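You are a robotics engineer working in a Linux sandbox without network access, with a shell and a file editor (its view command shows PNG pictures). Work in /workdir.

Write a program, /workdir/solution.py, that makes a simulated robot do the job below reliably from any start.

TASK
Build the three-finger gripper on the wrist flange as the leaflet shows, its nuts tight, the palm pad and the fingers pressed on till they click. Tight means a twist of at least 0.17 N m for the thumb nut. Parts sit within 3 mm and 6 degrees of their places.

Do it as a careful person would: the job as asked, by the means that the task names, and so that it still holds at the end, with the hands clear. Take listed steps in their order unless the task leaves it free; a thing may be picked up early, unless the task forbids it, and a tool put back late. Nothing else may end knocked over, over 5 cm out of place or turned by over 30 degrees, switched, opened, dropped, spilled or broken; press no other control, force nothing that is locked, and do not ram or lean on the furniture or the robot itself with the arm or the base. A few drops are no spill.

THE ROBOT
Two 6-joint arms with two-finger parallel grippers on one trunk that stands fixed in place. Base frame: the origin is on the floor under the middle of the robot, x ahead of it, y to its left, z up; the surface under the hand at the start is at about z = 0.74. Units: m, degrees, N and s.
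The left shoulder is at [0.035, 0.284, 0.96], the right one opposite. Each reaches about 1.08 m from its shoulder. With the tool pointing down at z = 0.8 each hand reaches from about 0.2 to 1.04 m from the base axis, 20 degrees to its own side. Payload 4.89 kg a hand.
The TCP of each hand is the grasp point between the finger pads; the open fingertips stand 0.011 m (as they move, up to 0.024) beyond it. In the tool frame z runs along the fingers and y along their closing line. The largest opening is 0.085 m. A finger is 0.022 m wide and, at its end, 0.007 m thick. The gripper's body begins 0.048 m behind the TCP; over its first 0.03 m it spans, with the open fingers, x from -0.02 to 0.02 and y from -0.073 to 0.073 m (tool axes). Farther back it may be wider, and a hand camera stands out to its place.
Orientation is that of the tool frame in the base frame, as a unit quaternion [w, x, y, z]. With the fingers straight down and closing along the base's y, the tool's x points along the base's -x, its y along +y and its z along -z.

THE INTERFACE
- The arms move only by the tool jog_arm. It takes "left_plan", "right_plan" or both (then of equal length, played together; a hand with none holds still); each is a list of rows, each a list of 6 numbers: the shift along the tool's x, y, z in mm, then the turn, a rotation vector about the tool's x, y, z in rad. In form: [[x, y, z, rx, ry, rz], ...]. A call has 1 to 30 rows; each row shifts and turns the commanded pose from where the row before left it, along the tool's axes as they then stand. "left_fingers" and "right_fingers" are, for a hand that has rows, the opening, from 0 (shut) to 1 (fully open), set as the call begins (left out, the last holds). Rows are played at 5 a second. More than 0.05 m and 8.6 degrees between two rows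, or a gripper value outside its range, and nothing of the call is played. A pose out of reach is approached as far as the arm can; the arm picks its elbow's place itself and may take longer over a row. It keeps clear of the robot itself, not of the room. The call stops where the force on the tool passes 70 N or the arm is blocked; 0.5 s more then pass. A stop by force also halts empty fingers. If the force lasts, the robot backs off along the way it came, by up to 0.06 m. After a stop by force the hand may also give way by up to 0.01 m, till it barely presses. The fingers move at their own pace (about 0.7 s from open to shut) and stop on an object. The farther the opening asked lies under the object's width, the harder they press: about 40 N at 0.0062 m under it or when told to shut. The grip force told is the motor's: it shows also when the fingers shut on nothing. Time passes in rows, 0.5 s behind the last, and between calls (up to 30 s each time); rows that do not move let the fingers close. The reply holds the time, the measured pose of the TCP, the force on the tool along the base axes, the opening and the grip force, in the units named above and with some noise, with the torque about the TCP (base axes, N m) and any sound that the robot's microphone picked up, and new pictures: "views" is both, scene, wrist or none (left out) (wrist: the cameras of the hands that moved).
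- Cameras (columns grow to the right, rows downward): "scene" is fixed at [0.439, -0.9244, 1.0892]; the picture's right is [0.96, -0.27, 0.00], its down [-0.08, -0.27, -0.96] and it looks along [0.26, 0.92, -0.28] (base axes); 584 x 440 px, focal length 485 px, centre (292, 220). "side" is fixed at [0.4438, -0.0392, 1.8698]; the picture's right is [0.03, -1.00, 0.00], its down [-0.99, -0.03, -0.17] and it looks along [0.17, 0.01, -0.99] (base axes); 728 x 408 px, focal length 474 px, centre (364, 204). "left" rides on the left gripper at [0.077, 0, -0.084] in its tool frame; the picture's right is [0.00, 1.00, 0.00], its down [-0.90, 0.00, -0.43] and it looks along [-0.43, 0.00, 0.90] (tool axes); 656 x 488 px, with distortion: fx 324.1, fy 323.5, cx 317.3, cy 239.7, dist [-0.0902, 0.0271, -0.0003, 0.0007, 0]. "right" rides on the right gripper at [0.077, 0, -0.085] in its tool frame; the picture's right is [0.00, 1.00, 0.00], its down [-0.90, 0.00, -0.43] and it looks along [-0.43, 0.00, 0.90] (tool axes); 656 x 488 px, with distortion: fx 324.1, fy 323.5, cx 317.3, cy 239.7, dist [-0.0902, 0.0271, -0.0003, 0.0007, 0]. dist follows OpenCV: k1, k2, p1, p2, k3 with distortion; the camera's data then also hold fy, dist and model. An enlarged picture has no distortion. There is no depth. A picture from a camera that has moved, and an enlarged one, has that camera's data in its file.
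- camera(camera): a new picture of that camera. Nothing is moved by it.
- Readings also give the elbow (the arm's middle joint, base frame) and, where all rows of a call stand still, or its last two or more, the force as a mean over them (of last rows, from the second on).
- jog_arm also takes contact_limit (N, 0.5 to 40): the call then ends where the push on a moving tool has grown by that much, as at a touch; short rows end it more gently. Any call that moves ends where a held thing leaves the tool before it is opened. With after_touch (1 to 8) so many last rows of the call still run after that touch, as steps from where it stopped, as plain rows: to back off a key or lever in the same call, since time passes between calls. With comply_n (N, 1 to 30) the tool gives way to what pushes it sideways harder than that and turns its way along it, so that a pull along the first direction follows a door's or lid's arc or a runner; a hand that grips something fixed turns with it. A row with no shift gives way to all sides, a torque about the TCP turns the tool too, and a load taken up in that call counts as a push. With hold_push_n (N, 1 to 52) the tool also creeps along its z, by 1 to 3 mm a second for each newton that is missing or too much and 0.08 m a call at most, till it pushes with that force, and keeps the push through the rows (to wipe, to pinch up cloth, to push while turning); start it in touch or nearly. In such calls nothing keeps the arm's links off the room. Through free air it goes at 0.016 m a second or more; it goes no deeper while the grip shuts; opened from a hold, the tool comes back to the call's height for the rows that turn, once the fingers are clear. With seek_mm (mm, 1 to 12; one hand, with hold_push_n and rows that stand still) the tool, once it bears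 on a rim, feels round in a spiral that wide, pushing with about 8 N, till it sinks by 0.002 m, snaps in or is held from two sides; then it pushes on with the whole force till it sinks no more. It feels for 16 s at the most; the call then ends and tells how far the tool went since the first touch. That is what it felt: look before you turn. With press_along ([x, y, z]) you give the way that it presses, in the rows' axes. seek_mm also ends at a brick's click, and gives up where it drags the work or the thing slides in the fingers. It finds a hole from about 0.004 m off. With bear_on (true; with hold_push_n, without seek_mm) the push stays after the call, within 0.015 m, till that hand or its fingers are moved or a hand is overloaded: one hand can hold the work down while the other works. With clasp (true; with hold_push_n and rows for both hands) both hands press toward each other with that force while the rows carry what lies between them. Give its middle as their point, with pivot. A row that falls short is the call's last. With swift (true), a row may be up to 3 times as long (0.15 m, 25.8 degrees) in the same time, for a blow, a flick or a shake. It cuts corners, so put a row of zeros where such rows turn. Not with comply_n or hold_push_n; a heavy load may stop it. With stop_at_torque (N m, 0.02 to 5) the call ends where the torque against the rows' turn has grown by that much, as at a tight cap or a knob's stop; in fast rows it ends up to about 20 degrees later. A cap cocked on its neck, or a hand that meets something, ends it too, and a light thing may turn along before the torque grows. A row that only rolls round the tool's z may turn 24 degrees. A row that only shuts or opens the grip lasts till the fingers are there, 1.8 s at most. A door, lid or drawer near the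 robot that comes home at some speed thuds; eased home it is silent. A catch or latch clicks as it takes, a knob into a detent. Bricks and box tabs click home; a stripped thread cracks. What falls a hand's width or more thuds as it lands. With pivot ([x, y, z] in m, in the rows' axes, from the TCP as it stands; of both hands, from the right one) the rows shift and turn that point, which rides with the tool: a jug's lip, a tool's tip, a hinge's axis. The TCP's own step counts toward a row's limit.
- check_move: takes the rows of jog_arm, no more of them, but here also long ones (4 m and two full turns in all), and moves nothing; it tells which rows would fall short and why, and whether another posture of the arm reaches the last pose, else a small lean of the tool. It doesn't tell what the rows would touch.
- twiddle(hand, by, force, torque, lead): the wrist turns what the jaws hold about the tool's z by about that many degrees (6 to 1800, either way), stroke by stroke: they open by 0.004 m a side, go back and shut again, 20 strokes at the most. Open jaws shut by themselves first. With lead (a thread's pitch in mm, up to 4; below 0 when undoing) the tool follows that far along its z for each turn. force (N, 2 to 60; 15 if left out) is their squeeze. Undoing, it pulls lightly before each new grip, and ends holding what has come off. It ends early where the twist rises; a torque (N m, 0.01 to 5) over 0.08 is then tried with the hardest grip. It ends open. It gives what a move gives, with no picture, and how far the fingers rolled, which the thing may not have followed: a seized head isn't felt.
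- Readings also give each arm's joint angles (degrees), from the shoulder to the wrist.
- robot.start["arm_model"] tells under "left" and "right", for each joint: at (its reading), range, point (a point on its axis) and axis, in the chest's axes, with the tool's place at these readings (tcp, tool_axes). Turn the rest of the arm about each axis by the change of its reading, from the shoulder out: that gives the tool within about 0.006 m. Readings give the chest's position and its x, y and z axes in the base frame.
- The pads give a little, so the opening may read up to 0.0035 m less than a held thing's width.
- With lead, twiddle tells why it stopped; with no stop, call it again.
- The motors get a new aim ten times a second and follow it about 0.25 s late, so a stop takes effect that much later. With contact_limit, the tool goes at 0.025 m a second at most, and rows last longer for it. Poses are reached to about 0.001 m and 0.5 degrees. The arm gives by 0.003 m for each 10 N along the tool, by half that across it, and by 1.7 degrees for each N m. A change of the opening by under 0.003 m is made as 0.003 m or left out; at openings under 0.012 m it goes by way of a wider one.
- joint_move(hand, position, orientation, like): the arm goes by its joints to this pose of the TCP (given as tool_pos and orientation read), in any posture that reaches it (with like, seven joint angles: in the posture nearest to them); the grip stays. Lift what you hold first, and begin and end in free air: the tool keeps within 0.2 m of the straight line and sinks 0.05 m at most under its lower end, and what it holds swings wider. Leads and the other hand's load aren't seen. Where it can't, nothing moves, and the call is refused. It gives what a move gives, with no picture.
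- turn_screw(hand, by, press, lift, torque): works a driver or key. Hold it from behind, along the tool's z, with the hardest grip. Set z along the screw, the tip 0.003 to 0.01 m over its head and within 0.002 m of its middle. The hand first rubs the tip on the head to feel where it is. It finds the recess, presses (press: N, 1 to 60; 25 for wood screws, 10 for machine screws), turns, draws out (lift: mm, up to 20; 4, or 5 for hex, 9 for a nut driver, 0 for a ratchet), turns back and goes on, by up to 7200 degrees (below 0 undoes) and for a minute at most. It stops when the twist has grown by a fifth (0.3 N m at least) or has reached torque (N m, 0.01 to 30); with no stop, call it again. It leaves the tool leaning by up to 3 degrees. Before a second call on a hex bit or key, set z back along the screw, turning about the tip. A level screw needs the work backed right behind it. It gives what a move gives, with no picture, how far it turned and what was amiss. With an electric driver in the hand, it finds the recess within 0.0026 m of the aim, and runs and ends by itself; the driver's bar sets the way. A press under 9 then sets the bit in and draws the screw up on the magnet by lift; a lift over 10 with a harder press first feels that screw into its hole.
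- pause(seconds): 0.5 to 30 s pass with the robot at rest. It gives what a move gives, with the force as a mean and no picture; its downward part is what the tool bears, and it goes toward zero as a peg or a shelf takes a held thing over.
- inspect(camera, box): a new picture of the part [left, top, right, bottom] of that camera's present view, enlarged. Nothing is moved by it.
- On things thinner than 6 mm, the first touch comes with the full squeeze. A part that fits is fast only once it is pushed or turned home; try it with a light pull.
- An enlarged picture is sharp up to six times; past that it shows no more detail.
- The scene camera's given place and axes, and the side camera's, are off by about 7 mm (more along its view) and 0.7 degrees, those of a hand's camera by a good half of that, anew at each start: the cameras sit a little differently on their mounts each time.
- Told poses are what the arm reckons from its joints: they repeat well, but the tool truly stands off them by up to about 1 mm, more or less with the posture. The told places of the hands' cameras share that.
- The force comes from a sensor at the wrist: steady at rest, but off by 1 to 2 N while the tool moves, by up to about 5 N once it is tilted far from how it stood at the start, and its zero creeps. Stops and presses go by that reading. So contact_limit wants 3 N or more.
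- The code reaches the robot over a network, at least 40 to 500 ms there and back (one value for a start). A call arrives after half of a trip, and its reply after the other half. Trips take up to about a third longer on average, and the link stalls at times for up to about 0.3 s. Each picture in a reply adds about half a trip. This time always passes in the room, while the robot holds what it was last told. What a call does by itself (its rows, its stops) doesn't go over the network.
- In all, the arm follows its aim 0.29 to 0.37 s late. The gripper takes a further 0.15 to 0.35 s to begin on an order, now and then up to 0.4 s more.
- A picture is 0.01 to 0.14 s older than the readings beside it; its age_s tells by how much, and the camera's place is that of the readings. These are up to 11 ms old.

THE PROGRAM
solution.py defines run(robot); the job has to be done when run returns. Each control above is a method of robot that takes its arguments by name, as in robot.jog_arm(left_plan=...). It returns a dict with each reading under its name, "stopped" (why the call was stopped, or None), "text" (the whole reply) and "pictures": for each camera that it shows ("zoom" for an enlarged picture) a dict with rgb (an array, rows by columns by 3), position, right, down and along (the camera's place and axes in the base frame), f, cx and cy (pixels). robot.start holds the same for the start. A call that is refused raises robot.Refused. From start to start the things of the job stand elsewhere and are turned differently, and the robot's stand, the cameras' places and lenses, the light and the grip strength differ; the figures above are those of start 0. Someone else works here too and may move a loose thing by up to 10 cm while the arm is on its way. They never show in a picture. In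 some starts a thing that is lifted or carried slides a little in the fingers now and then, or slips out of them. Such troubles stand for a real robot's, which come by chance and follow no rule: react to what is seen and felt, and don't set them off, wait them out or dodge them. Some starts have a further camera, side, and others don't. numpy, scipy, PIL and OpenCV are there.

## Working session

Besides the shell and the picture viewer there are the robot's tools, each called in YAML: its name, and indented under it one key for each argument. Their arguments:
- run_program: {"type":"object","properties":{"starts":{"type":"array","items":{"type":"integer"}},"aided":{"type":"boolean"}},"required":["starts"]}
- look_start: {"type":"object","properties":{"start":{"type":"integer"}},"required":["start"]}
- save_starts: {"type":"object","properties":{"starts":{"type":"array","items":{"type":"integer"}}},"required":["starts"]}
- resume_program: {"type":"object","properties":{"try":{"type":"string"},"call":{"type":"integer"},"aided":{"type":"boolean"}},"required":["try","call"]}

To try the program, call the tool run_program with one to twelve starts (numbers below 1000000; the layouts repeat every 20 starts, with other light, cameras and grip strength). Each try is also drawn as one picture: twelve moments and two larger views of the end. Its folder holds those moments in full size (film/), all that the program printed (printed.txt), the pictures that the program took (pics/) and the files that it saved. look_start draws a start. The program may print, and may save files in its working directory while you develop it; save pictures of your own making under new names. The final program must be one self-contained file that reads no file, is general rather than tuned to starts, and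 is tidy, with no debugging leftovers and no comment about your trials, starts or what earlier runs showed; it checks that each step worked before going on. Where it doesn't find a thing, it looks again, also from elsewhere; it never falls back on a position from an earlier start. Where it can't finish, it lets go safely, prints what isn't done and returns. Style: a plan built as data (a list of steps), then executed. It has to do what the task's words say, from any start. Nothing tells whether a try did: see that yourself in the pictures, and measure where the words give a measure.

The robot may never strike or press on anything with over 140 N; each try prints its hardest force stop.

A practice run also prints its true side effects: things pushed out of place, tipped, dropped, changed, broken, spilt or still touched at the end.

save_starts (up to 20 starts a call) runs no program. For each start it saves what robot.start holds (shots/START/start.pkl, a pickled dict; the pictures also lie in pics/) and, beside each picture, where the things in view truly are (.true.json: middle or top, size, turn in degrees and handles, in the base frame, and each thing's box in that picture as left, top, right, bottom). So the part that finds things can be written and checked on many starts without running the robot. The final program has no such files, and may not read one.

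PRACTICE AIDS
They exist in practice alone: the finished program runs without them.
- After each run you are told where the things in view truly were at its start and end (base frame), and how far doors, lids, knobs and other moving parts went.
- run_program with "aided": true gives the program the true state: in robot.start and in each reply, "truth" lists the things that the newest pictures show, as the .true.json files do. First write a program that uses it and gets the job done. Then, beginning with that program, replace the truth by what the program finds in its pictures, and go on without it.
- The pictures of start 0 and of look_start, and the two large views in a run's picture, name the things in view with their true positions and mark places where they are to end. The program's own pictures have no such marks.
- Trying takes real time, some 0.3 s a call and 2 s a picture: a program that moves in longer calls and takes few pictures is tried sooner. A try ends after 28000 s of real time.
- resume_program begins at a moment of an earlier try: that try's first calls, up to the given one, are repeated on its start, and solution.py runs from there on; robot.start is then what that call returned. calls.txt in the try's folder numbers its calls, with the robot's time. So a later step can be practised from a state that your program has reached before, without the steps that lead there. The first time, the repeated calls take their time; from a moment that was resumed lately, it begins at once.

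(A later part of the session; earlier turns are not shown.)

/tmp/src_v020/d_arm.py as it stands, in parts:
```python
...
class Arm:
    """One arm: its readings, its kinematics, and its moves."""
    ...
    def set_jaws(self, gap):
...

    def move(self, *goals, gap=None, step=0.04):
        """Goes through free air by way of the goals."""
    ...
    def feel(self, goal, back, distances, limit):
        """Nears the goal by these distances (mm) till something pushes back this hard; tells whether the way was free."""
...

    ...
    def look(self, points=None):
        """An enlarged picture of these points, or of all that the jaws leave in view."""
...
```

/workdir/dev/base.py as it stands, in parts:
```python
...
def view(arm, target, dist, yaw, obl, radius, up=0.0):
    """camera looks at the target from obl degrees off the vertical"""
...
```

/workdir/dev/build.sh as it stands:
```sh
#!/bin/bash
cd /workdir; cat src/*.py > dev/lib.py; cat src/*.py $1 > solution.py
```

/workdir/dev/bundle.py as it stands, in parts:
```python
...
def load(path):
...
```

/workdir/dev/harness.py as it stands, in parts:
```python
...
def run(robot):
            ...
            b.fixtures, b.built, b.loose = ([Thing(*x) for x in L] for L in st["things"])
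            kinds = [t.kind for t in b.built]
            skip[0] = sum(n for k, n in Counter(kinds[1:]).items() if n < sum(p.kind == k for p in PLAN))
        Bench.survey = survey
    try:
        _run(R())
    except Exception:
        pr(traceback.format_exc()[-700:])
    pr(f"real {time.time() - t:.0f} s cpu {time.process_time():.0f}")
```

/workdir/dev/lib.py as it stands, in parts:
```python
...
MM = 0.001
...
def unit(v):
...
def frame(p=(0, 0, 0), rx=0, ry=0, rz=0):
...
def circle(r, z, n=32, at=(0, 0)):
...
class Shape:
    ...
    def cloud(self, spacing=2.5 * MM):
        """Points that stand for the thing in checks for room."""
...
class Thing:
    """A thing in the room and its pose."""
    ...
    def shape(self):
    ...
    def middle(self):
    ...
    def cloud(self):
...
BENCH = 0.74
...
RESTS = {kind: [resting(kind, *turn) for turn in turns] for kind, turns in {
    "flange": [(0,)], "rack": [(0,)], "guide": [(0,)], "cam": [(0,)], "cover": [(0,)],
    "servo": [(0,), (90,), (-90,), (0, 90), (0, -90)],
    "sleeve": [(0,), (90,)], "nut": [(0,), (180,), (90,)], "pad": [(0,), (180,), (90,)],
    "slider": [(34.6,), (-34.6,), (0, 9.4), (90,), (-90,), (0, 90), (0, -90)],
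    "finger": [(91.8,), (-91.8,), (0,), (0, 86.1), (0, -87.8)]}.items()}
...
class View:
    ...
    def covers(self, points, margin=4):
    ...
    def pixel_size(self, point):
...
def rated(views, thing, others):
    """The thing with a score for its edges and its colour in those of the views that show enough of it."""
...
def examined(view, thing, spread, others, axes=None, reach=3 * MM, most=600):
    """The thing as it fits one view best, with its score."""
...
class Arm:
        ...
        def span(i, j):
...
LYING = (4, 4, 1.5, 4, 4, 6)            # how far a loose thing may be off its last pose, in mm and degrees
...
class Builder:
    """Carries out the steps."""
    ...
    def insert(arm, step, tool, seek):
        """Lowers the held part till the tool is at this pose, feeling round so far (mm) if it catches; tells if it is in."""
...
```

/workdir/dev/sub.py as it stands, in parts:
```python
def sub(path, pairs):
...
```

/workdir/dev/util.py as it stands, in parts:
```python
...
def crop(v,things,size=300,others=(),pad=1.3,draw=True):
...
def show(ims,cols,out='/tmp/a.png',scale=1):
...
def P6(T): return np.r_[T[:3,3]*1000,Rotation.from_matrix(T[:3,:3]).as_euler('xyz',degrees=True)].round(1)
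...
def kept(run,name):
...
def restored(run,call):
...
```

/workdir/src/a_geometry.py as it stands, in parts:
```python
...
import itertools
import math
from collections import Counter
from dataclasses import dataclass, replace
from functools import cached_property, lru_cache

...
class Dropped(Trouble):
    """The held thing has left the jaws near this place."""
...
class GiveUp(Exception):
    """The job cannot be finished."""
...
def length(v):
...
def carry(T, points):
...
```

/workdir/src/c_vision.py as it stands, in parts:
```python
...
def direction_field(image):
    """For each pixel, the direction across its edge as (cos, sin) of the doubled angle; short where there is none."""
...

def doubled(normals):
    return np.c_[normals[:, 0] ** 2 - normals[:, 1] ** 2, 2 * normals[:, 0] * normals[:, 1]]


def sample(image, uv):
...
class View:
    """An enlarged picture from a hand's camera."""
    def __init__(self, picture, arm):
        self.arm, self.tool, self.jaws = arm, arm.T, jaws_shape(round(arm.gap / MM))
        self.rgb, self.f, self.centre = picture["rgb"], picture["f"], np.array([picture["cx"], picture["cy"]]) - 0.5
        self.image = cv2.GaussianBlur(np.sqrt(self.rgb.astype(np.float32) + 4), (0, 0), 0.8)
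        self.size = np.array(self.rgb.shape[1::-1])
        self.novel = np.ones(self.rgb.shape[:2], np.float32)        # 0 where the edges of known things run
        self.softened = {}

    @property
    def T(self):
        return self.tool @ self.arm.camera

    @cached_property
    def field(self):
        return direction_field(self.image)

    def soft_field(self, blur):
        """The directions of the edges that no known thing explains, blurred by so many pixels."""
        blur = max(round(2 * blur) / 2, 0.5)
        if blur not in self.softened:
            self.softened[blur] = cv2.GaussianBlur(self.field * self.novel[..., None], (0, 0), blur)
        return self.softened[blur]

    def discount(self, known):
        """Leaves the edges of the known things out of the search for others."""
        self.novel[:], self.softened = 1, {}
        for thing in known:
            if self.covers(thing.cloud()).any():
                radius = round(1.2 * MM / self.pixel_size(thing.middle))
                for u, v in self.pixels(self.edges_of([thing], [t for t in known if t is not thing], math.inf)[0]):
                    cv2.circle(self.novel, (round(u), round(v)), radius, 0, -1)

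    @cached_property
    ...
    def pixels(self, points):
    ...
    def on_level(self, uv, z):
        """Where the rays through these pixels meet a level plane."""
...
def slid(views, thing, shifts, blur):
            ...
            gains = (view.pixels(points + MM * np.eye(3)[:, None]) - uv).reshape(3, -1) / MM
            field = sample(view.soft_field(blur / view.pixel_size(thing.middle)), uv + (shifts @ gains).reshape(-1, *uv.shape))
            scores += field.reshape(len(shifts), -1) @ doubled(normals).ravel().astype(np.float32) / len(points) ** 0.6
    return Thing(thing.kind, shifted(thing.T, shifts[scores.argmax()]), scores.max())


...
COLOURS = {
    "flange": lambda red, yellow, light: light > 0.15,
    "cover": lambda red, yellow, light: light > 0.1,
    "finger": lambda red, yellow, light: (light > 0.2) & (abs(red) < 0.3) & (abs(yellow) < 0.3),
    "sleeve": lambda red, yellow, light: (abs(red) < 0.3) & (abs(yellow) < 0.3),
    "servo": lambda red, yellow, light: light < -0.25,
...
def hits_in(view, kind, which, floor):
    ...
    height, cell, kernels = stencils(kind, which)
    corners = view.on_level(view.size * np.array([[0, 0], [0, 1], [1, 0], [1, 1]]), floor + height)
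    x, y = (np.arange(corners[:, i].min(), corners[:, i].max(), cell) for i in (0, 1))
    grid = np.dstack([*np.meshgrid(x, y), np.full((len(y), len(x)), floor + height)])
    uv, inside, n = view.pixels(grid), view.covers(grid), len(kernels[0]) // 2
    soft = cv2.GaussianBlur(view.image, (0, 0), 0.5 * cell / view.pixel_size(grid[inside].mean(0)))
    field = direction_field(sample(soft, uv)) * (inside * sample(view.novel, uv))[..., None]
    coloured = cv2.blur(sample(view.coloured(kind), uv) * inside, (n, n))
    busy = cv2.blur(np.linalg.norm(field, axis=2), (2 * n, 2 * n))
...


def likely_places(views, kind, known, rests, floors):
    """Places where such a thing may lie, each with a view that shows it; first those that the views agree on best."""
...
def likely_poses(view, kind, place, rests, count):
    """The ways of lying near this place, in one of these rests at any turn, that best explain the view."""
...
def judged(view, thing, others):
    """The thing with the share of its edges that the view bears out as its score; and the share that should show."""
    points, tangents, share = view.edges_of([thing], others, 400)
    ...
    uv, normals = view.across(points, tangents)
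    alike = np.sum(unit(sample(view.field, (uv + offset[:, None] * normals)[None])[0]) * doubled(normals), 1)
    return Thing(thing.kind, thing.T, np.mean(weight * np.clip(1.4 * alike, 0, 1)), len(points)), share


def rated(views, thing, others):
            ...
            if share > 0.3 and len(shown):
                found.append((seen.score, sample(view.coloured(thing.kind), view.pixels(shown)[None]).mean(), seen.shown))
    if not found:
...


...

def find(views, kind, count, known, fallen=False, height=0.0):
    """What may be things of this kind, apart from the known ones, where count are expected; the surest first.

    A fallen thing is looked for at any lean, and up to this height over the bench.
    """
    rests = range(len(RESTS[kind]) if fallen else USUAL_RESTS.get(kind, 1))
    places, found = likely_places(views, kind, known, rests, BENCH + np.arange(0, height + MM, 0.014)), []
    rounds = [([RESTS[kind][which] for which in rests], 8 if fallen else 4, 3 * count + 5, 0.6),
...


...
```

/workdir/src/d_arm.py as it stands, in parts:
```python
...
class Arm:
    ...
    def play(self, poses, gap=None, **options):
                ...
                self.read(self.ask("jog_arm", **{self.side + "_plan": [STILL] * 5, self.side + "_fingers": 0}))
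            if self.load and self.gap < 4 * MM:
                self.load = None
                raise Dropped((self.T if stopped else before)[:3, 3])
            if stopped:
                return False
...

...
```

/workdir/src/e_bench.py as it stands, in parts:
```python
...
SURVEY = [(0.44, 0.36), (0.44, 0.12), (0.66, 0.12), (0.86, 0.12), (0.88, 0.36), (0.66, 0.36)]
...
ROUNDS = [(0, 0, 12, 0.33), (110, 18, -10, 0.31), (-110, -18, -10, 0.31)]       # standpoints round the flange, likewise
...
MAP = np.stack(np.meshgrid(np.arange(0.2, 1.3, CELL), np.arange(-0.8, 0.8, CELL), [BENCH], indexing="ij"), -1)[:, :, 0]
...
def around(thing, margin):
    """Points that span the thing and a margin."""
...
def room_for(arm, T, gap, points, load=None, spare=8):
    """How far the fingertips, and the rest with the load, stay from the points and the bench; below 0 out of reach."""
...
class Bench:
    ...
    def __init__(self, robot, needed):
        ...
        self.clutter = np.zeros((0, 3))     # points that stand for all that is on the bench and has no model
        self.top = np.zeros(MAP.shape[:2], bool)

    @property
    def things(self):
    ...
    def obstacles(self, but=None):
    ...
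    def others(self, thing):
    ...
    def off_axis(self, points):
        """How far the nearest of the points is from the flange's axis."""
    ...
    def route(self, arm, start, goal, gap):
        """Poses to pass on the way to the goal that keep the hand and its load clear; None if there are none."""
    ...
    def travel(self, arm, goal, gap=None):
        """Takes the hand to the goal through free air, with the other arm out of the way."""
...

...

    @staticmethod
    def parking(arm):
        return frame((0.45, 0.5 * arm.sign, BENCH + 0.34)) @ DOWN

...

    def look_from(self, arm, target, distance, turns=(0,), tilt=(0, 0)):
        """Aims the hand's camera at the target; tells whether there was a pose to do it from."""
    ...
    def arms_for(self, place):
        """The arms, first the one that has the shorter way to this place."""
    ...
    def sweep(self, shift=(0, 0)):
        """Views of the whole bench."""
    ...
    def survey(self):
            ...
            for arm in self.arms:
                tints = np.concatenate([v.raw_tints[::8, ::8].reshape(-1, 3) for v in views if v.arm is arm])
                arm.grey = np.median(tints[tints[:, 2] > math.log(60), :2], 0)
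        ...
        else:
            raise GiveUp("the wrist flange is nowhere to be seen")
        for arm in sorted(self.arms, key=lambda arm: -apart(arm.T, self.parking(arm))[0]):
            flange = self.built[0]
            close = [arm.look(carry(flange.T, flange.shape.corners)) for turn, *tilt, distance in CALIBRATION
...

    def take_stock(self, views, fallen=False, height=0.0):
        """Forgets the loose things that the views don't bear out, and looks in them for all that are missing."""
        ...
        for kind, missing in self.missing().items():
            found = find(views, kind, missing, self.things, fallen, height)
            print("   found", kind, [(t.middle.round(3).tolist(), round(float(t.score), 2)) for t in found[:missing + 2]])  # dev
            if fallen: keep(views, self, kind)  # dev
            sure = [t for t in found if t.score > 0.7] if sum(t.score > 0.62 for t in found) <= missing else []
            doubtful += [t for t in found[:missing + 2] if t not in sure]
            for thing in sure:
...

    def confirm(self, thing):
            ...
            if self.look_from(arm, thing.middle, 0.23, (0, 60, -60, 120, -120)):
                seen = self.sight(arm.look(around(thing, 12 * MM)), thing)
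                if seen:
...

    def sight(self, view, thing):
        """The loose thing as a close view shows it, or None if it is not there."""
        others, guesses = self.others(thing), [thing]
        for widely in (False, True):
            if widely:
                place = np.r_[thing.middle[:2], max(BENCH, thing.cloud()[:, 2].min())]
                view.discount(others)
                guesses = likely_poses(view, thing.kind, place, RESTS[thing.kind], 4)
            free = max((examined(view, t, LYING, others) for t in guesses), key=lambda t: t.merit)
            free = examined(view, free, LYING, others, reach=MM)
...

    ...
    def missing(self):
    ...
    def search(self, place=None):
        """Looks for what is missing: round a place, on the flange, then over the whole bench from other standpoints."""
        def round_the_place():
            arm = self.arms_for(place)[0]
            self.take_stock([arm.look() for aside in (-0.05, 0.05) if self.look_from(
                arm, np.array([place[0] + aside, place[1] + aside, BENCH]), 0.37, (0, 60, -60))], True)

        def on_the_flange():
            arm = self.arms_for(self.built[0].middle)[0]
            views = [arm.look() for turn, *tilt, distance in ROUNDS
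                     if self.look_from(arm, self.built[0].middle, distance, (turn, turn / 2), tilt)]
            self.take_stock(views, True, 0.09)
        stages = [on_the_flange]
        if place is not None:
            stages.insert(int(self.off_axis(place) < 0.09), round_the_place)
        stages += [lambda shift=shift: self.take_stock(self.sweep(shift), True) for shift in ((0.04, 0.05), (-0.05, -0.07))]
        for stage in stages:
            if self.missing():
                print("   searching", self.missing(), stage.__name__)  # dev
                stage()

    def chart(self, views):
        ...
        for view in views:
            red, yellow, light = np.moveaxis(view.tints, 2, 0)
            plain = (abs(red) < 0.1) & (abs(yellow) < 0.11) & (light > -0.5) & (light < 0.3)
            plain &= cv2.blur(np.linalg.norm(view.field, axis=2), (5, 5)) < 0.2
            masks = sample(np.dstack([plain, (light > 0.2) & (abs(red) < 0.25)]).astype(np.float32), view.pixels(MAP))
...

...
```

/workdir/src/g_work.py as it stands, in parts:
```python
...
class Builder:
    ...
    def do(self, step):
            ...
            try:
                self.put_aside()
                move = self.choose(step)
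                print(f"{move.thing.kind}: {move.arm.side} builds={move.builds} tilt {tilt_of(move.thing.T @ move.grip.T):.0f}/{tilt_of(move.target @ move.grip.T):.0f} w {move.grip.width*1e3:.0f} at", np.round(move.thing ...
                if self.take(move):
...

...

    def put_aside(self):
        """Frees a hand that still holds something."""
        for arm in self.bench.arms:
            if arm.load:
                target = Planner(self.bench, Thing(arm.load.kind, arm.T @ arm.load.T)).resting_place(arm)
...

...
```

View /workdir/runs/022_start45/film.png

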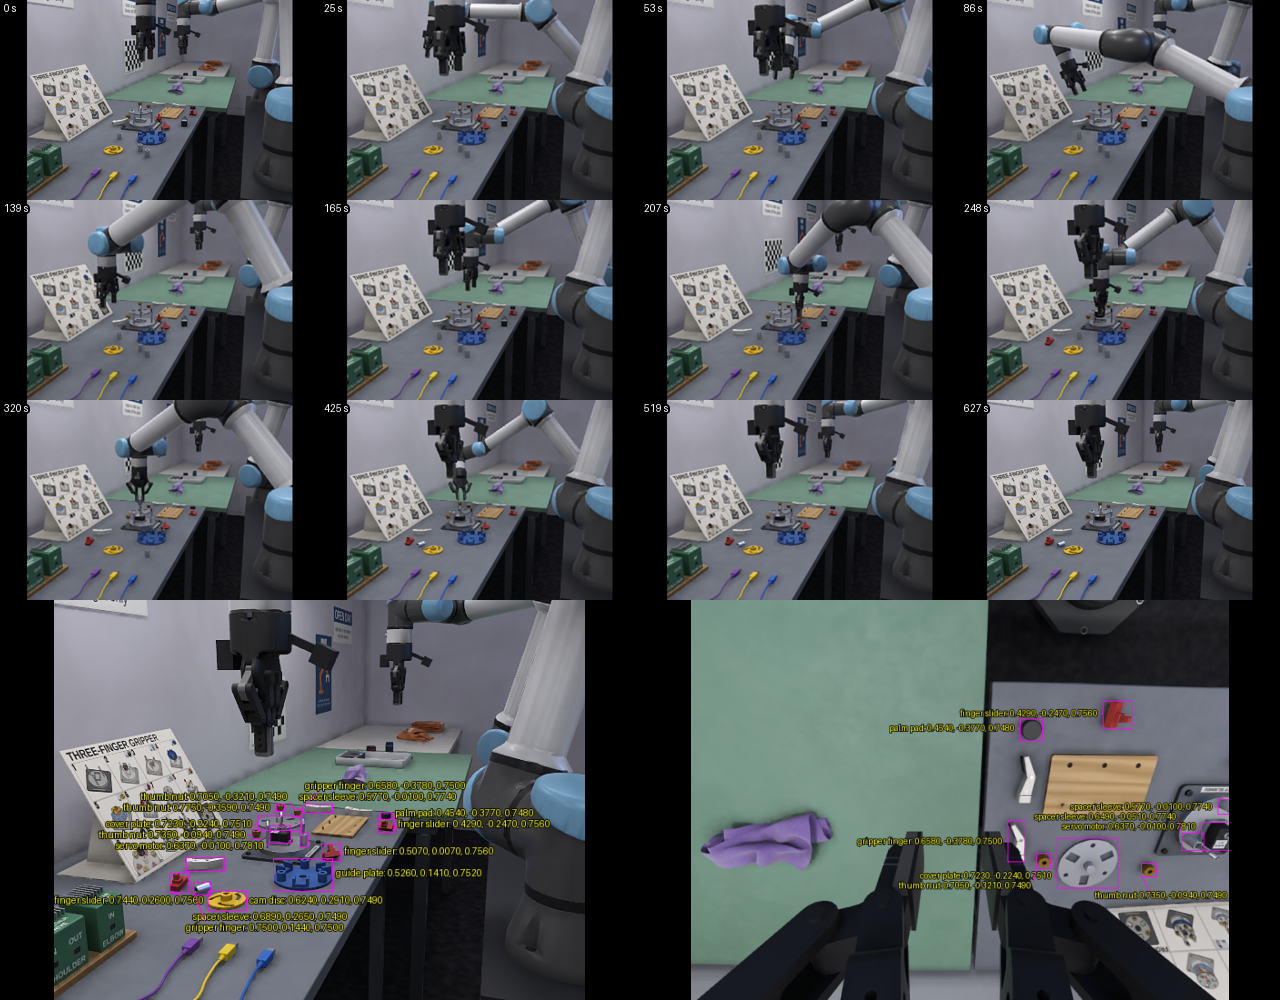

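```bash
cd /workdir; grep -n "" runs/022_start45/log.txt | cut -c1-250 | sed -n '56,67p'; ls runs/022_start45/s0*; dev/build.sh dev/harness.py; cat > /tmp/t45.py <<'E'
import sys; sys.path.insert(0,'/workdir/dev')
from util import *
p=np.array([0.689,0.265,0.749]); ims=[]
for n in ('s029','s036','s046','s053','s060'):
    V,(fx,bu,lo)=kept('022_start45',n); known=fx+bu+lo
    for v in V:
        if v.covers(p,20):
            best=max((examined(v,Thing('sleeve',frame((p[0],p[1],BENCH),rz=a)@RESTS['sleeve'][1]),LYING,known) for a in range(0,360,20)),key=lambda t:t.score)
            r=rated([v],best,known)
            print(n,round(best.score,2),round(r.score,2),best.shown,P6(best.T), v.pixel_size(p)*1e3)
            ims+= [crop(v,[best],240,pad=2,draw=False),crop(v,[best],240,pad=2)]
show(ims,6)
E
NOBUILD=1 python /tmp/t45.py
```

```text
56:[160]    stack 0.77 [ 0.25 -0.27 -0.05]
57:[162]    lowered [ 0.56 -0.1   1.37] 0.2 [ 0.7 -0.3  0. ] 
58:[163]    pushed [ 0.26  0.3  -0.13] 0.3 [-0.13  0.73  9.22] 
59:[168]    stack 0.75 [ 0.12 -0.28  0.  ]
60:[168]    built 0.78 0.2 0.4 -0.1 0.0 -0.0 -0.1 high 0.78 0.1 0.6 0.3 0.7 -0.2 -0.3 False
61:[168] sleeve: left builds=True tilt 2/0 w 18 at [0.485 0.301 0.754] up 1.0 t 331.8
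62:[170]    sight sleeve 0.81 flat 0.82 moved -0.1 1.2 -0.3 2.4 -0.0 -3.5 free-flat -0.8 -0.2 1.1 -0.2 0.6 1.6
63:[175]    at grasp 0.2 0.2 0.3 0.0 -0.3 0.0 gap 0.0177 [-0.05 -0.02 -0.13] 30.7
64:[178] sleeve: it slipped out of the jaws
65:[178]    searching {'sleeve': 1} on_the_flange
66:[185]    found sleeve [([0.842, 0.219, 0.779], 0.54), ([0.814, 0.043, 0.811], 0.51), ([0.765, -0.228, 0.752], 0.49)]
67:[185]    kept s029
runs/022_start45/s029_sleeve.pkl
runs/022_start45/s036_sleeve.pkl
runs/022_start45/s039_sleeve.pkl
runs/022_start45/s046_sleeve.pkl
runs/022_start45/s053_sleeve.pkl
runs/022_start45/s060_sleeve.pkl
s029 0.48 0.48 244 [687.3 250.5 748.1  87.9  -0.3 161.7] 1.0113312424232297
s036 0.5 0.5 278 [694.  278.1 749.   92.7   0.2 -22.4] 0.6533085179762219
s046 0.49 0.49 244 [687.7 250.6 748.2  89.1  -0.6 162.5] 1.0138055075118133
s053 0.52 0.52 248 [682.1 253.6 748.6  86.6  -0.2 158.1] 0.6824929090084055
s053 0.61 0.61 246 [695.7 277.8 748.   88.1   1.3 -24.8] 0.6804135885306494
s060 0.48 0.48 280 [ 704.6  258.8  750.1   92.9    0.  -113.5] 0.7575491459460029
s060 0.6 0.6 248 [684.1 252.6 748.1  86.9   0.  153.8] 0.7555800052197706
```

View /tmp/a.png

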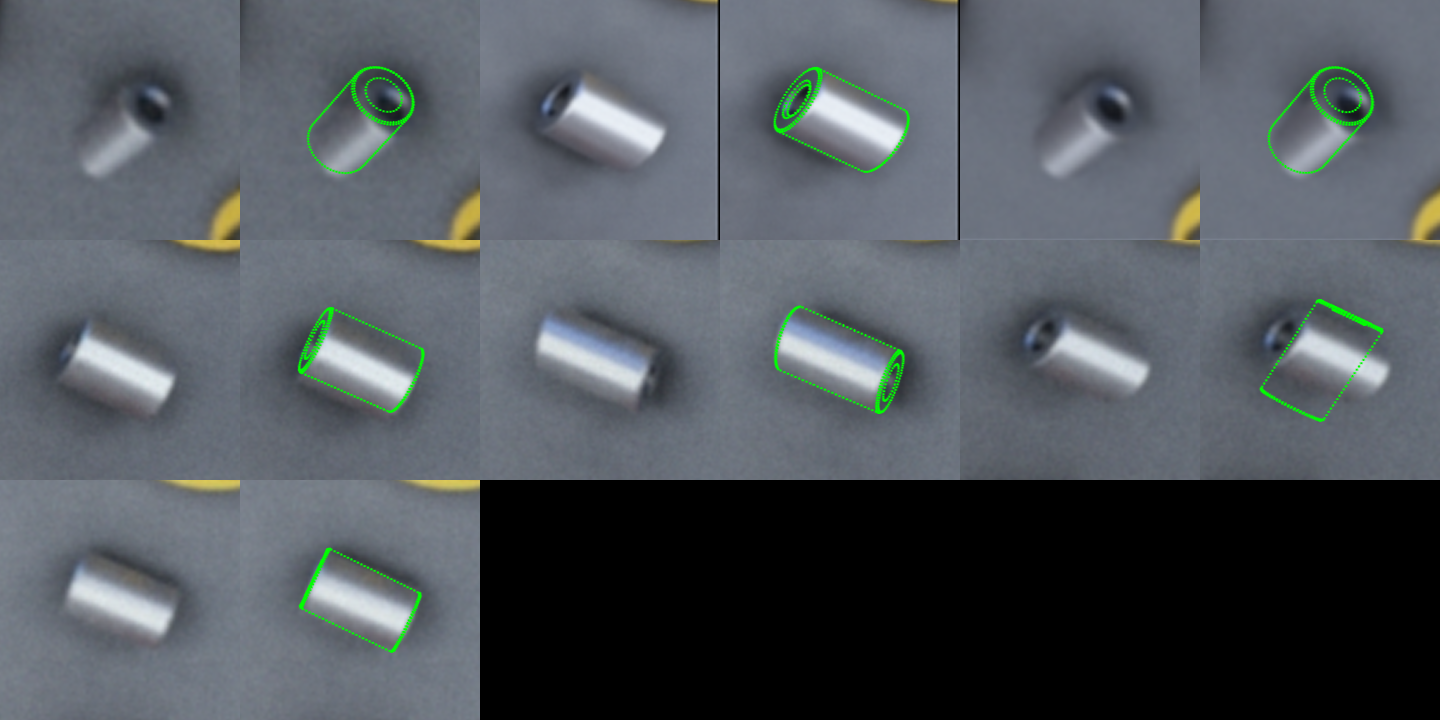

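```bash
cd /workdir; cat dev/dm.py; ls runs/022_start45/d0[3-6]*.jpg | head -40 | xargs -n1 basename | tr '\n' ' '; NOBUILD=1 python dev/dm.py runs/022_start45 4 0.5 'd03[7]*' 'd04[0-5]*' 'd04[78]*' 'd05[4-7]*' 
```

```text
import sys,glob,cv2,numpy as np
# dm.py rundir cols scale pattern...
d=sys.argv[1]; cols=int(sys.argv[2]); sc=float(sys.argv[3])
F=[f for p in sys.argv[4:] for f in sorted(glob.glob(f'/workdir/runs/{d}/{p}.jpg'))]
ims=[cv2.resize(cv2.imread(f),None,fx=sc,fy=sc,interpolation=cv2.INTER_AREA) for f in F]
h=max(i.shape[0] for i in ims); w=max(i.shape[1] for i in ims)
W=np.zeros((h*((len(ims)+cols-1)//cols),w*cols,3),np.uint8)
for k,i in enumerate(ims): W[k//cols*h:k//cols*h+i.shape[0],k%cols*w:k%cols*w+i.shape[1]]=i
cv2.imwrite('/tmp/a.png',W)
d030_sight_sleeve.jpg d031_sight_sleeve.jpg d032_sight_sleeve.jpg d033_sight_sleeve.jpg d034_sight_sleeve.jpg d035_sight_sleeve.jpg d037_sight_sleeve.jpg d038_sight_sleeve.jpg d040_sight_sleeve.jpg d041_sight_sleeve.jpg d042_sight_sleeve.jpg d043_sight_sleeve.jpg d044_sight_sleeve.jpg d045_sight_sleeve.jpg d047_sight_sleeve.jpg d048_sight_sleeve.jpg d049_sight_sleeve.jpg d050_sight_sleeve.jpg d051_sight_sleeve.jpg d052_sight_sleeve.jpg d054_sight_sleeve.jpg d055_sight_sleeve.jpg d056_sight_sleeve.jpg d057_sight_sleeve.jpg d058_sight_sleeve.jpg d059_sight_sleeve.jpg d061_sight_sleeve.jpg d062_sight_sleeve.jpg d063_sight_sleeve.jpg d064_sight_sleeve.jpg d065_sight_sleeve.jpg d066_sight_sleeve.jpg Traceback (most recent call last):
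  File "/workdir/dev/dm.py", line 6, in <module>
    h=max(i.shape[0] for i in ims); w=max(i.shape[1] for i in ims)
ValueError: max() iterable argument is empty
```

View /tmp/a.png

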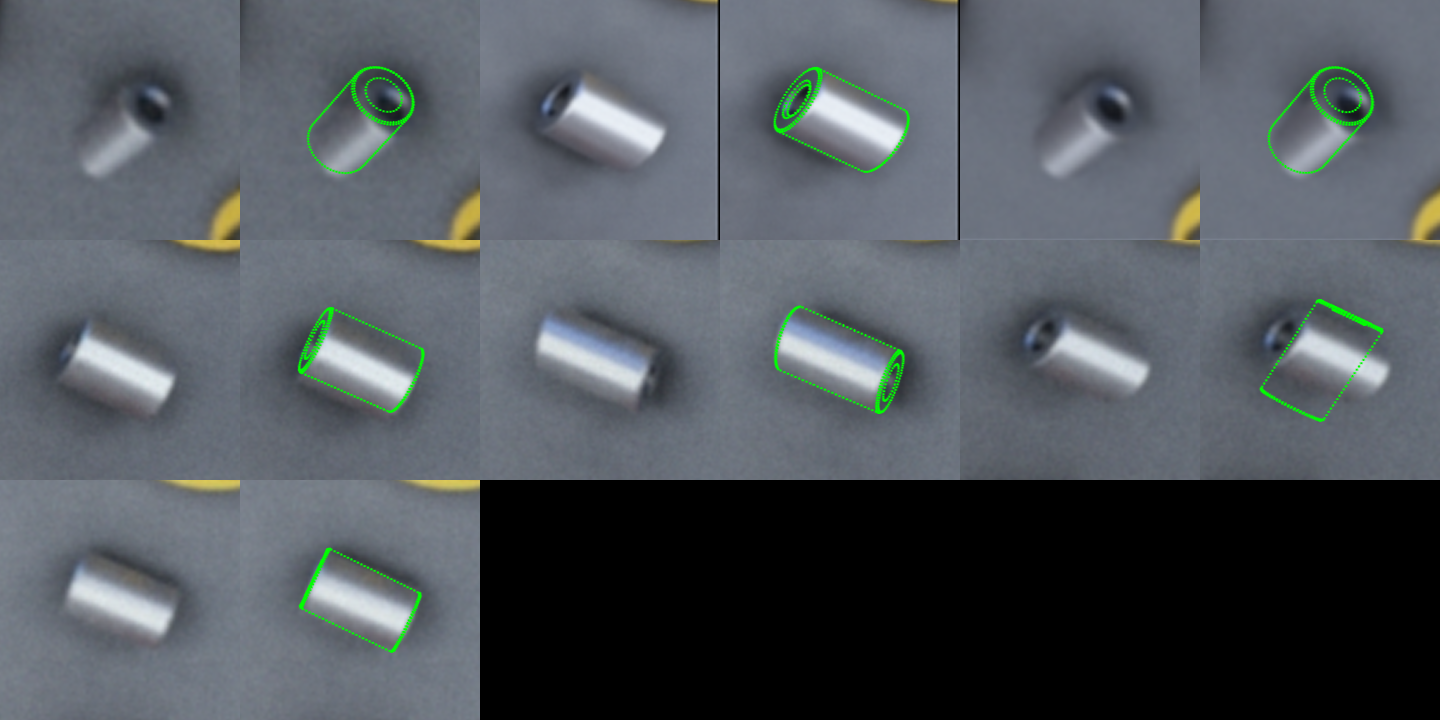

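```bash
cd /workdir; python dev/dm.py 022_start45 4 0.45 'd037*' 'd041*' 'd043*' 'd048*' 'd051*' 'd055*' 'd061*' 'd063*'
```

```text
(no output)
```

View /tmp/a.png

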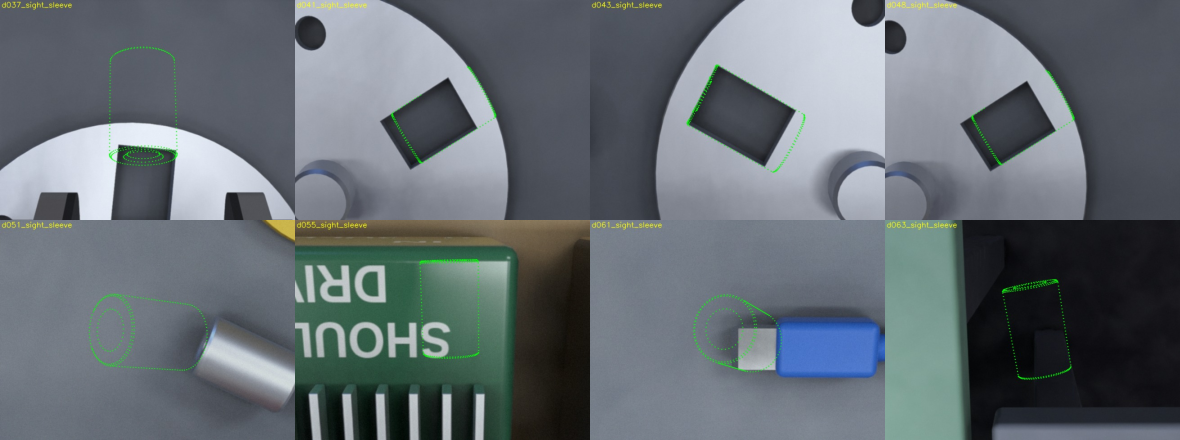

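```bash
cd /workdir; rm -rf /tmp/src_v022; cp -r src /tmp/src_v022; cat dev/sub.py; cat > /tmp/e1.py <<'E'
import sys; sys.path.insert(0,'/workdir/dev')
from sub import sub
sub('/workdir/src/c_vision.py',[
('''        self.rgb, self.f, self.centre = picture["rgb"], picture["f"], np.array([picture["cx"], picture["cy"]]) - 0.5
        self.image = cv2.GaussianBlur(np.sqrt(self.rgb.astype(np.float32) + 4), (0, 0), 0.8)
        self.size = np.array(self.rgb.shape[1::-1])
        self.novel = np.ones(self.rgb.shape[:2], np.float32)        # 0 where the edges of known things run
        self.softened = {}
''','''        self.rgb = picture["rgb"]  # dev
        self.f, self.centre = picture["f"], np.array([picture["cx"], picture["cy"]]) - 0.5
        self.image = cv2.GaussianBlur(np.sqrt(picture["rgb"].astype(np.float32) + 4), (0, 0), 0.8)
        self.size = np.array(self.image.shape[1::-1])
        self.scope = np.ones(self.image.shape[:2], np.uint8)        # 1 where things are to be looked for
        self.novel = self.scope                                     # the same without the edges of known things
'''),
('''    @cached_property
    def field(self):
        return direction_field(self.image)

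    def soft_field(self, blur):
        """The directions of the edges that no known thing explains, blurred by so many pixels."""
        blur = max(round(2 * blur) / 2, 0.5)
        if blur not in self.softened:
            self.softened[blur] = cv2.GaussianBlur(self.field * self.novel[..., None], (0, 0), blur)
        return self.softened[blur]
''','''    @lru_cache(maxsize=6)
    def field(self):
        return direction_field(self.image)

    @lru_cache(maxsize=8)
    def soft_field(self, blur):
        """The directions of the edges that no known thing explains, blurred by so many pixels."""
        return cv2.GaussianBlur(self.field() * self.novel[..., None], (0, 0), blur)

    def keep_to_changes(self, earlier):
        """Narrows the scope to what has changed since an earlier view from the same standpoint."""
        uv = np.dstack(np.meshgrid(*map(np.arange, self.size))).reshape(-1, 2)
        before = sample(earlier.image, earlier.pixels(self.on_level(uv, BENCH)).reshape(*self.size[::-1], 2))
        before *= np.median(self.image[::4, ::4] / before[::4, ::4], (0, 1))
        slack = np.ones((3, 3))
        change = np.maximum(self.image - cv2.dilate(before, slack), cv2.erode(before, slack) - self.image).max(2)
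        changed = (cv2.blur(change, (5, 5)) > 0.35).astype(np.uint8)
        self.scope = cv2.dilate(changed, cv2.getStructuringElement(cv2.MORPH_ELLIPSE, (19, 19)))

    def keep_to(self, points):
        """Narrows the scope to what these points span."""
        self.scope = cv2.fillConvexPoly(0 * self.scope, cv2.convexHull(self.pixels(points).astype(np.int32)), 1)
'''),
('''        self.novel[:], self.softened = 1, {}
''','''        self.novel = self.scope.copy()
        View.soft_field.cache_clear()
'''),
('''    @cached_property
    def raw_tints(self):
        r, g, b = np.moveaxis(2 * np.log(self.image), 2, 0)
        return np.dstack([r - g, g - b, (r + g + b) / 3])

    @cached_property
    def tints(self):
        """Redness, yellowness and lightness of each pixel, against the bench's grey."""
        tints = self.raw_tints - np.r_[self.arm.grey, 0].astype(np.float32)
        grey = (abs(tints[..., :2]).max(2) < 0.08) & (tints[..., 2] > math.log(45))
        tints[..., 2] -= np.median(tints[grey, 2]) if grey.any() else math.log(120)
        return tints

    def coloured(self, kind):
        return COLOURS[kind](*np.moveaxis(self.tints, 2, 0)).astype(np.float32)
''','''    @cached_property
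    def grey(self):
        """The bench's tints in this view."""
        tints = tints_of(self.image[::3, ::3])
        grey = (abs(tints[..., :2] - self.arm.grey).max(2) < 0.08) & (tints[..., 2] > math.log(45))
        return np.r_[self.arm.grey, np.median(tints[grey, 2]) if grey.any() else math.log(120)].astype(np.float32)

    def coloured(self, kind, uv):
        """1 at those of the pixels that have the colour of such a thing."""
        return COLOURS[kind](*np.moveaxis(tints_of(sample(self.image, uv)) - self.grey, 2, 0)).astype(np.float32)
'''),
('''def doubled(normals):''','''def tints_of(image):
    """Redness, yellowness and lightness of each pixel."""
    r, g, b = np.moveaxis(2 * np.log(image), 2, 0)
    return np.dstack([r - g, g - b, (r + g + b) / 3])


def doubled(normals):'''),
('''            field = sample(view.soft_field(blur / view.pixel_size(thing.middle)), uv + (shifts @ gains).reshape(-1, *uv.shape))
''','''            soft = view.soft_field(max(round(2 * blur / view.pixel_size(thing.middle)), 1) / 2)
            field = sample(soft, uv + (shifts @ gains).reshape(-1, *uv.shape))
'''),
('''    corners = view.on_level(view.size * np.array([[0, 0], [0, 1], [1, 0], [1, 1]]), floor + height)
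    x, y = (np.arange(corners[:, i].min(), corners[:, i].max(), cell) for i in (0, 1))
''','''    left, top, wide, high = cv2.boundingRect(view.scope)
    corners = view.on_level(np.array(list(itertools.product((left, left + wide), (top, top + high)))), floor + height)
    x, y = (np.arange(corners[:, i].min() - 10 * MM, corners[:, i].max() + 10 * MM, cell) for i in (0, 1))
'''),
('''view.pixel_size(grid[inside].mean(0)))''','''view.pixel_size(corners.mean(0)))'''),
('''sample(view.coloured(kind), uv) * inside''','''view.coloured(kind, uv) * inside'''),
('''    """The thing with the share of its edges that the view bears out as its score; and the share that should show."""''',
 '''    """The thing with the share of its own edges that the view bears out as its score; and the share that should show."""'''),
('''    alike = np.sum(unit(sample(view.field, (uv + offset[:, None] * normals)[None])[0]) * doubled(normals), 1)
    return Thing(thing.kind, thing.T, np.mean(weight * np.clip(1.4 * alike, 0, 1)), len(points)), share
''','''    uv = (uv + offset[:, None] * normals)[None]
    alike, own = np.sum(unit(sample(view.field(), uv)[0]) * doubled(normals), 1), sample(view.novel, uv)[0]
    score = np.sum(own * weight * np.clip(1.4 * alike, 0, 1)) / max(own.sum(), 0.7 * len(own))
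    return Thing(thing.kind, thing.T, score, len(points)), share
'''),
('''sample(view.coloured(thing.kind), view.pixels(shown)[None]).mean()''','''view.coloured(thing.kind, view.pixels(shown)[None]).mean()'''),
])
sub('/workdir/src/e_bench.py',[
('''np.concatenate([v.raw_tints[::8, ::8].reshape(-1, 3) for v in views if v.arm is arm])''','''np.concatenate([tints_of(v.image[::8, ::8]).reshape(-1, 3) for v in views if v.arm is arm])'''),
('''np.moveaxis(view.tints, 2, 0)''','''np.moveaxis(tints_of(view.image) - view.grey, 2, 0)'''),
('''np.linalg.norm(view.field, axis=2)''','''np.linalg.norm(view.field(), axis=2)'''),
])
E
python /tmp/e1.py; sed -i 's/v\.raw_tints\[::8, ::8\]/tints_of(v.image[::8, ::8])/' dev/det.py; dev/build.sh dev/harness.py
cat > /tmp/t45b.py <<'E'
import sys; sys.path.insert(0,'/workdir/dev')
from util import *
import resource
print('base',resource.getrusage(0).ru_maxrss//1024)
run='022_start45'
B=restored(run,sorted(int(f.split('ck')[1][:-4]) for f in glob.glob(f'/workdir/runs/{run}/ck*.pkl'))[-1]); A={a.side:a for a in B.bench.arms}
fs=sorted(glob.glob(f'/workdir/runs/{run}/pics/*zoom.png'))
for f in fs[:14]+fs[-40:]:
    p=json.load(open(f[:-3]+'json')); print(f[-12:],np.round(p['position'],3),round(p['f']))
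E
NOBUILD=1 python /tmp/t45b.py | head -30
```

```text
def sub(path, pairs):
    s=open('/workdir/'+path).read()
    for a,b in pairs:
        assert s.count(a)==1,(path,a,s.count(a))
        s=s.replace(a,b)
    open('/workdir/'+path,'w').write(s)
base 117
003_zoom.png [0.38 0.36 1.13] 533
006_zoom.png [0.38 0.12 1.13] 533
008_zoom.png [0.6  0.12 1.13] 533
010_zoom.png [0.75 0.14 1.13] 533
013_zoom.png [0.82 0.36 1.13] 533
015_zoom.png [0.6  0.36 1.13] 533
019_zoom.png [ 0.38 -0.36  1.13] 533
021_zoom.png [ 0.38 -0.12  1.13] 533
023_zoom.png [ 0.6  -0.12  1.13] 533
026_zoom.png [ 0.75 -0.14  1.13] 533
029_zoom.png [ 0.82 -0.36  1.13] 533
031_zoom.png [ 0.6  -0.36  1.13] 533
034_zoom.png [ 0.57 -0.01  1.11] 890
036_zoom.png [ 0.69 -0.01  1.02] 626
235_zoom.png [ 0.68 -0.12  1.12] 533
237_zoom.png [ 0.66 -0.18  0.98] 1546
239_zoom.png [ 0.67 -0.26  0.98] 1743
241_zoom.png [ 0.52 -0.07  0.99] 1805
243_zoom.png [ 0.65 -0.01  1.12] 533
246_zoom.png [ 0.59 -0.17  1.1 ] 533
249_zoom.png [0.59 0.14 1.1 ] 533
252_zoom.png [ 0.66 -0.18  0.98] 1531
255_zoom.png [0.62 0.2  1.03] 1470
257_zoom.png [0.64 0.24 0.98] 1802
259_zoom.png [0.42 0.41 1.12] 533
261_zoom.png [0.42 0.17 1.12] 533
263_zoom.png [0.64 0.17 1.12] 533
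265_zoom.png [0.79 0.19 1.12] 533
267_zoom.png [0.8  0.41 1.12] 533Traceback (most recent call last):
  File "/tmp/e1.py", line 3, in <module>
    sub('/workdir/src/c_vision.py',[
    ~~~^^^^^^^^^^^^^^^^^^^^^^^^^^^^^
    ('''        self.rgb, self.f, self.centre = picture["rgb"], picture["f"], np.array([picture["cx"], picture["cy"]]) - 0.5
    ^^^^^^^^^^^^^^^^^^^^^^^^^^^^^^^^^^^^^^^^^^^^^^^^^^^^^^^^^^^^^^^^^^^^^^^^^^^^^^^^^^^^^^^^^^^^^^^^^^^^^^^^^^^^^^^^^^^^^^^^
    ...<102 lines>...
    ('''sample(view.coloured(thing.kind), view.pixels(shown)[None]).mean()''','''view.coloured(thing.kind, view.pixels(shown)[None]).mean()'''),
    ^^^^^^^^^^^^^^^^^^^^^^^^^^^^^^^^^^^^^^^^^^^^^^^^^^^^^^^^^^^^^^^^^^^^^^^^^^^^^^^^^^^^^^^^^^^^^^^^^^^^^^^^^^^^^^^^^^^^^^^^^^^^^^^^^^^^^^^^^^^^
    ])
    ^^
  File "/workdir/dev/sub.py", line 2, in sub
    s=open('/workdir/'+path).read()
      ~~~~^^^^^^^^^^^^^^^^^^
FileNotFoundError: [Errno 2] No such file or directory: '/workdir//workdir/src/c_vision.py'
```

```bash
cd /workdir; sed -i "s#'/workdir/src#'src#" /tmp/e1.py; python /tmp/e1.py; cat > /tmp/e2.py <<'E'
import sys; sys.path.insert(0,'/workdir/dev')
from sub import sub
sub('src/c_vision.py',[
('''def find(views, kind, count, known, fallen=False, height=0.0):''','''def find(views, kind, count, known, fallen=False, floors=(BENCH,)):'''),
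('''    A fallen thing is looked for at any lean, and up to this height over the bench.''','''    A fallen thing is looked for at any lean, and on each of the floors.'''),
('''rests, BENCH + np.arange(0, height + MM, 0.014)), []''','''rests, floors), []'''),
])
sub('src/d_arm.py',[
('''            if self.load and self.gap < 4 * MM:
                self.load = None
                raise Dropped((self.T if stopped else before)[:3, 3])
''','''            if self.load and self.gap < self.width - 7.5 * MM:
                self.load = None
                if self.gap > 3 * MM:
                    self.set_jaws(self.width + 6 * MM)
                raise Dropped((self.T if stopped else before)[:3, 3])
'''),
])
sub('src/e_bench.py',[
('''        self.top = np.zeros(MAP.shape[:2], bool)
''','''        self.top = np.zeros(MAP.shape[:2], bool)
        self.first_views = []               # the bench as it was at first
'''),
('''    @staticmethod
    def parking(arm):''','''    def back_off(self, arm):
        """Draws the hand straight out of a tight place, and lets go of what holds it back."""
        for _ in range(5):
            if not 0 <= min(room_for(arm, arm.T, arm.gap, self.obstacles(), arm.load, 0)) < 3 * MM:
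                break
            if not arm.feel(arm.T, Z if arm.load else -arm.T[:3, 2], (4, 8, 12, 16, 20), 15):
                arm.load = None
                arm.set_jaws(arm.gap + 8 * MM)

    @staticmethod
    def parking(arm):'''),
('''            raise GiveUp("the wrist flange is nowhere to be seen")
''','''            raise GiveUp("the wrist flange is nowhere to be seen")
        self.first_views = views[:2 * len(SURVEY)]
'''),
('''    def take_stock(self, views, fallen=False, height=0.0):''','''    def take_stock(self, views, fallen=False, floors=(BENCH,)):'''),
('''self.things, fallen, height)''','''self.things, fallen, floors)'''),
('''            sure = [t for t in found if t.score > 0.7] if sum(t.score > 0.62 for t in found) <= missing else []
''','''            sure = [t for t in found if t.score > 0.7 and not fallen and sum(t.score > 0.62 for t in found) <= missing]
'''),
('''arm.look(around(thing, 12 * MM)), thing)''','''arm.look(around(thing, 30 * MM)), thing)'''),
('''        others, guesses = self.others(thing), [thing]
        for widely in (False, True):
            if widely:
                place = np.r_[thing.middle[:2], max(BENCH, thing.cloud()[:, 2].min())]
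                view.discount(others)
                guesses = likely_poses(view, thing.kind, place, RESTS[thing.kind], 4)
''','''        others, guesses, rests = self.others(thing), [thing], RESTS[thing.kind]
        view.discount(others)
        for widely in (False, True):
            if widely:
                floor = max(BENCH, thing.cloud()[:, 2].min())
                places = [p for p, _ in likely_places([view], thing.kind, others, range(len(rests)), {BENCH, floor})[:2]]
                guesses = [t for place in [np.r_[thing.middle[:2], floor], *places]
                           for t in likely_poses(view, thing.kind, place, rests, 4)]
'''),
('''        """Looks for what is missing: round a place, on the flange, then over the whole bench from other standpoints."""
        def round_the_place():
            arm = self.arms_for(place)[0]
            self.take_stock([arm.look() for aside in (-0.05, 0.05) if self.look_from(
                arm, np.array([place[0] + aside, place[1] + aside, BENCH]), 0.37, (0, 60, -60))], True)

        def on_the_flange():
            arm = self.arms_for(self.built[0].middle)[0]
            views = [arm.look() for turn, *tilt, distance in ROUNDS
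                     if self.look_from(arm, self.built[0].middle, distance, (turn, turn / 2), tilt)]
            self.take_stock(views, True, 0.09)
        stages = [on_the_flange]
        if place is not None:
            stages.insert(int(self.off_axis(place) < 0.09), round_the_place)
        stages += [lambda shift=shift: self.take_stock(self.sweep(shift), True) for shift in ((0.04, 0.05), (-0.05, -0.07))]
        for stage in stages:
            if self.missing():
                print("   searching", self.missing(), stage.__name__)  # dev
                stage()
''','''        """Looks for what is missing: for changes near the place, on the flange, for any changes, then all over afresh."""
        stages = [self.search_flange, partial(self.search_changes, self.first_views),
                  partial(self.search_bench, (0.04, 0.05)), partial(self.search_bench, (-0.05, -0.07))]
        if place is not None:
            near = sorted(self.first_views, key=lambda v: length(v.pixels(np.r_[place[:2], BENCH]) - v.size / 2))[:3]
            stages.insert(int(self.off_axis(place) < 0.06), partial(self.search_changes, near))
        for stage in stages:
            if self.missing():
                print("   searching", self.missing(), getattr(stage, "func", stage).__name__, place, "cpu", round(time.process_time()))  # dev
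                stage()

    def search_changes(self, earlier_views):
        views = []
        for earlier in sorted(earlier_views, key=lambda v: (v.arm is not self.busy, v.arm.side)):
            if self.route(earlier.arm, earlier.arm.aim, earlier.tool, earlier.arm.gap):
                self.travel(earlier.arm, earlier.tool)
                views.append(earlier.arm.look())
                views[-1].keep_to_changes(earlier)
        self.take_stock(views, True)

    def search_flange(self):
        flange, views = self.built[0], []
        arm = self.arms_for(flange.middle)[0]
        for turn, *tilt, distance in ROUNDS:
            if self.look_from(arm, flange.middle, distance, (turn, turn / 2), tilt):
                views.append(arm.look())
                views[-1].keep_to(carry(flange.T, np.r_[circle(130, 0), circle(100, 110)] * MM))
        self.take_stock(views, True, BENCH + np.arange(0, 0.09, 0.014))

    def search_bench(self, shift):
        self.take_stock(self.sweep(shift), True)
'''),
])
sub('src/a_geometry.py',[('import cached_property, lru_cache','import cached_property, lru_cache, partial'),('import math\n','import math\nimport time  # dev\n')])
sub('src/g_work.py',[
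('''            try:
                self.put_aside()
                move''','''            try:
                self.free_hands()
                move'''),
('''    def put_aside(self):
        """Frees a hand that still holds something."""
        for arm in self.bench.arms:
''','''    def free_hands(self):
        """Takes the hands out of tight places and sets down what they still hold."""
        for arm in self.bench.arms:
            self.bench.back_off(arm)
'''),
('''        try:
            self.put_aside()''','''        try:
            self.free_hands()'''),
])
E
python /tmp/e2.py; dev/build.sh dev/harness.py; export NOBUILD=1; /usr/bin/time -f %MKB python dev/det.py 3 2>&1 | tail -3
```

```text
bash: line 257: /usr/bin/time: No such file or directory
```

```bash
cd /workdir; cat > /tmp/e3.py <<'E'
import sys; sys.path.insert(0,'/workdir/dev')
from sub import sub
sub('src/d_arm.py',[
('''                self.load = None
                if self.gap > 3 * MM:
                    self.set_jaws(self.width + 6 * MM)
                raise Dropped((self.T if stopped else before)[:3, 3])
''','''                self.load, place = None, (self.T if stopped else before)[:3, 3]
                if self.gap > 3 * MM:       # the jaws have shut on something else, such as a stud
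                    self.set_jaws(self.width + 6 * MM)
                    self.move(self.aim @ frame(-0.03 * Z), step=0.012)
                raise Dropped(place)
'''),
])
sub('dev/harness.py',[('''cpu {time.process_time():.0f}")''','''cpu {time.process_time():.0f} rss {__import__('resource').getrusage(0).ru_maxrss // 1024}")''')])
E
python /tmp/e3.py
cat > dev/inject.py <<'E'


# practice only: lets held things go on purpose, to exercise the recovery
import random
_P, _RNG, _DUE, _DONE = 0.45, None, [None], Counter()
_play, _take = Arm.play, Builder.take
def take(self, move):
    global _RNG
    _RNG = _RNG or random.Random(int(move.arm.lens["f"] * 1e4) + int(move.thing.middle[0] * 1e3))
    _DUE[0] = None
    if _RNG.random() < _P and _DONE[move.thing.kind] < 2:
        _DUE[0] = [_RNG.choices([0, 1, 2], [0.15, 0.7, 0.15])[0], _RNG.random()]
    return _take(self, move)
def play(self, poses, gap=None, **options):
    if self.load and _DUE[0] and gap is None and len(poses) > 1 and "hold_push_n" not in options:
        if _DUE[0][0] == 0:
            k = int(_DUE[0][1] * (len(poses) - 1)); _DUE[0] = None; _DONE[self.load.kind] += 1
            if k: _play(self, poses[:k], **options)
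            load, self.load = self.load, None
            print("   INJECT", load.kind, "row", k, "of", len(poses), np.round(self.T[:3, 3], 3))
            _play(self, poses[k:k + 3], self.gap + 5 * MM)
            self.load = load
            return _play(self, [self.aim] * 5, 0) and False
        _DUE[0][0] -= 1
    return _play(self, poses, gap, **options)
Arm.play, Builder.take = play, take
E
dev/build.sh dev/harness.py; export NOBUILD=1; cat >> dev/det.py <<'E'
  print('rss',__import__('resource').getrusage(0).ru_maxrss//1024)
E
(python dev/det.py 3 8 & python dev/det.py 12 17; wait)
```

```text
3 fla 0.83:0,0 rack 0.68 gui .59| cov .79| cam .79| sli .75 .73 .68| ser .66|.39 fin .71!213,0 .66 .65| pad .78|.42 nut .87 .82 .80|.37 sle .83 .79 .64|.38 76s
12 fla 0.84:0,0 rack 0.63 gui .70| cov .82| cam .78| sli .75 .73 .65| ser .79|.43 fin .71!140,2 .67 .64| pad .69|.42 nut .84 .77 .74!6,17| sle .89!7,4 .80 .75!7,7|.43 79s
8 fla 0.85:0,0 rack 0.54 gui .61| cov .81| cam .73| sli .73 .64 .61| ser .72|.48 fin .78!394,5 .68 .65| pad .76!8,11|.41 nut .81 .80 .72|.31 sle .63 .62 .61|.49 78s
rss 306
17 fla 0.81:1,0 rack 0.58 gui .66| cov .79| cam .75| sli .66 .64 .57| ser .68|.36 fin .62!247,1 .59 .45| pad .74|.44 nut .82 .79 .70| sle .74 .71 .63|.51 81s
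rss 308
```

```bash
cd /workdir; cat dev/harness.py dev/inject.py > /tmp/hi.py; dev/build.sh /tmp/hi.py; python -c "import solution"
```

```text
(no output)
```

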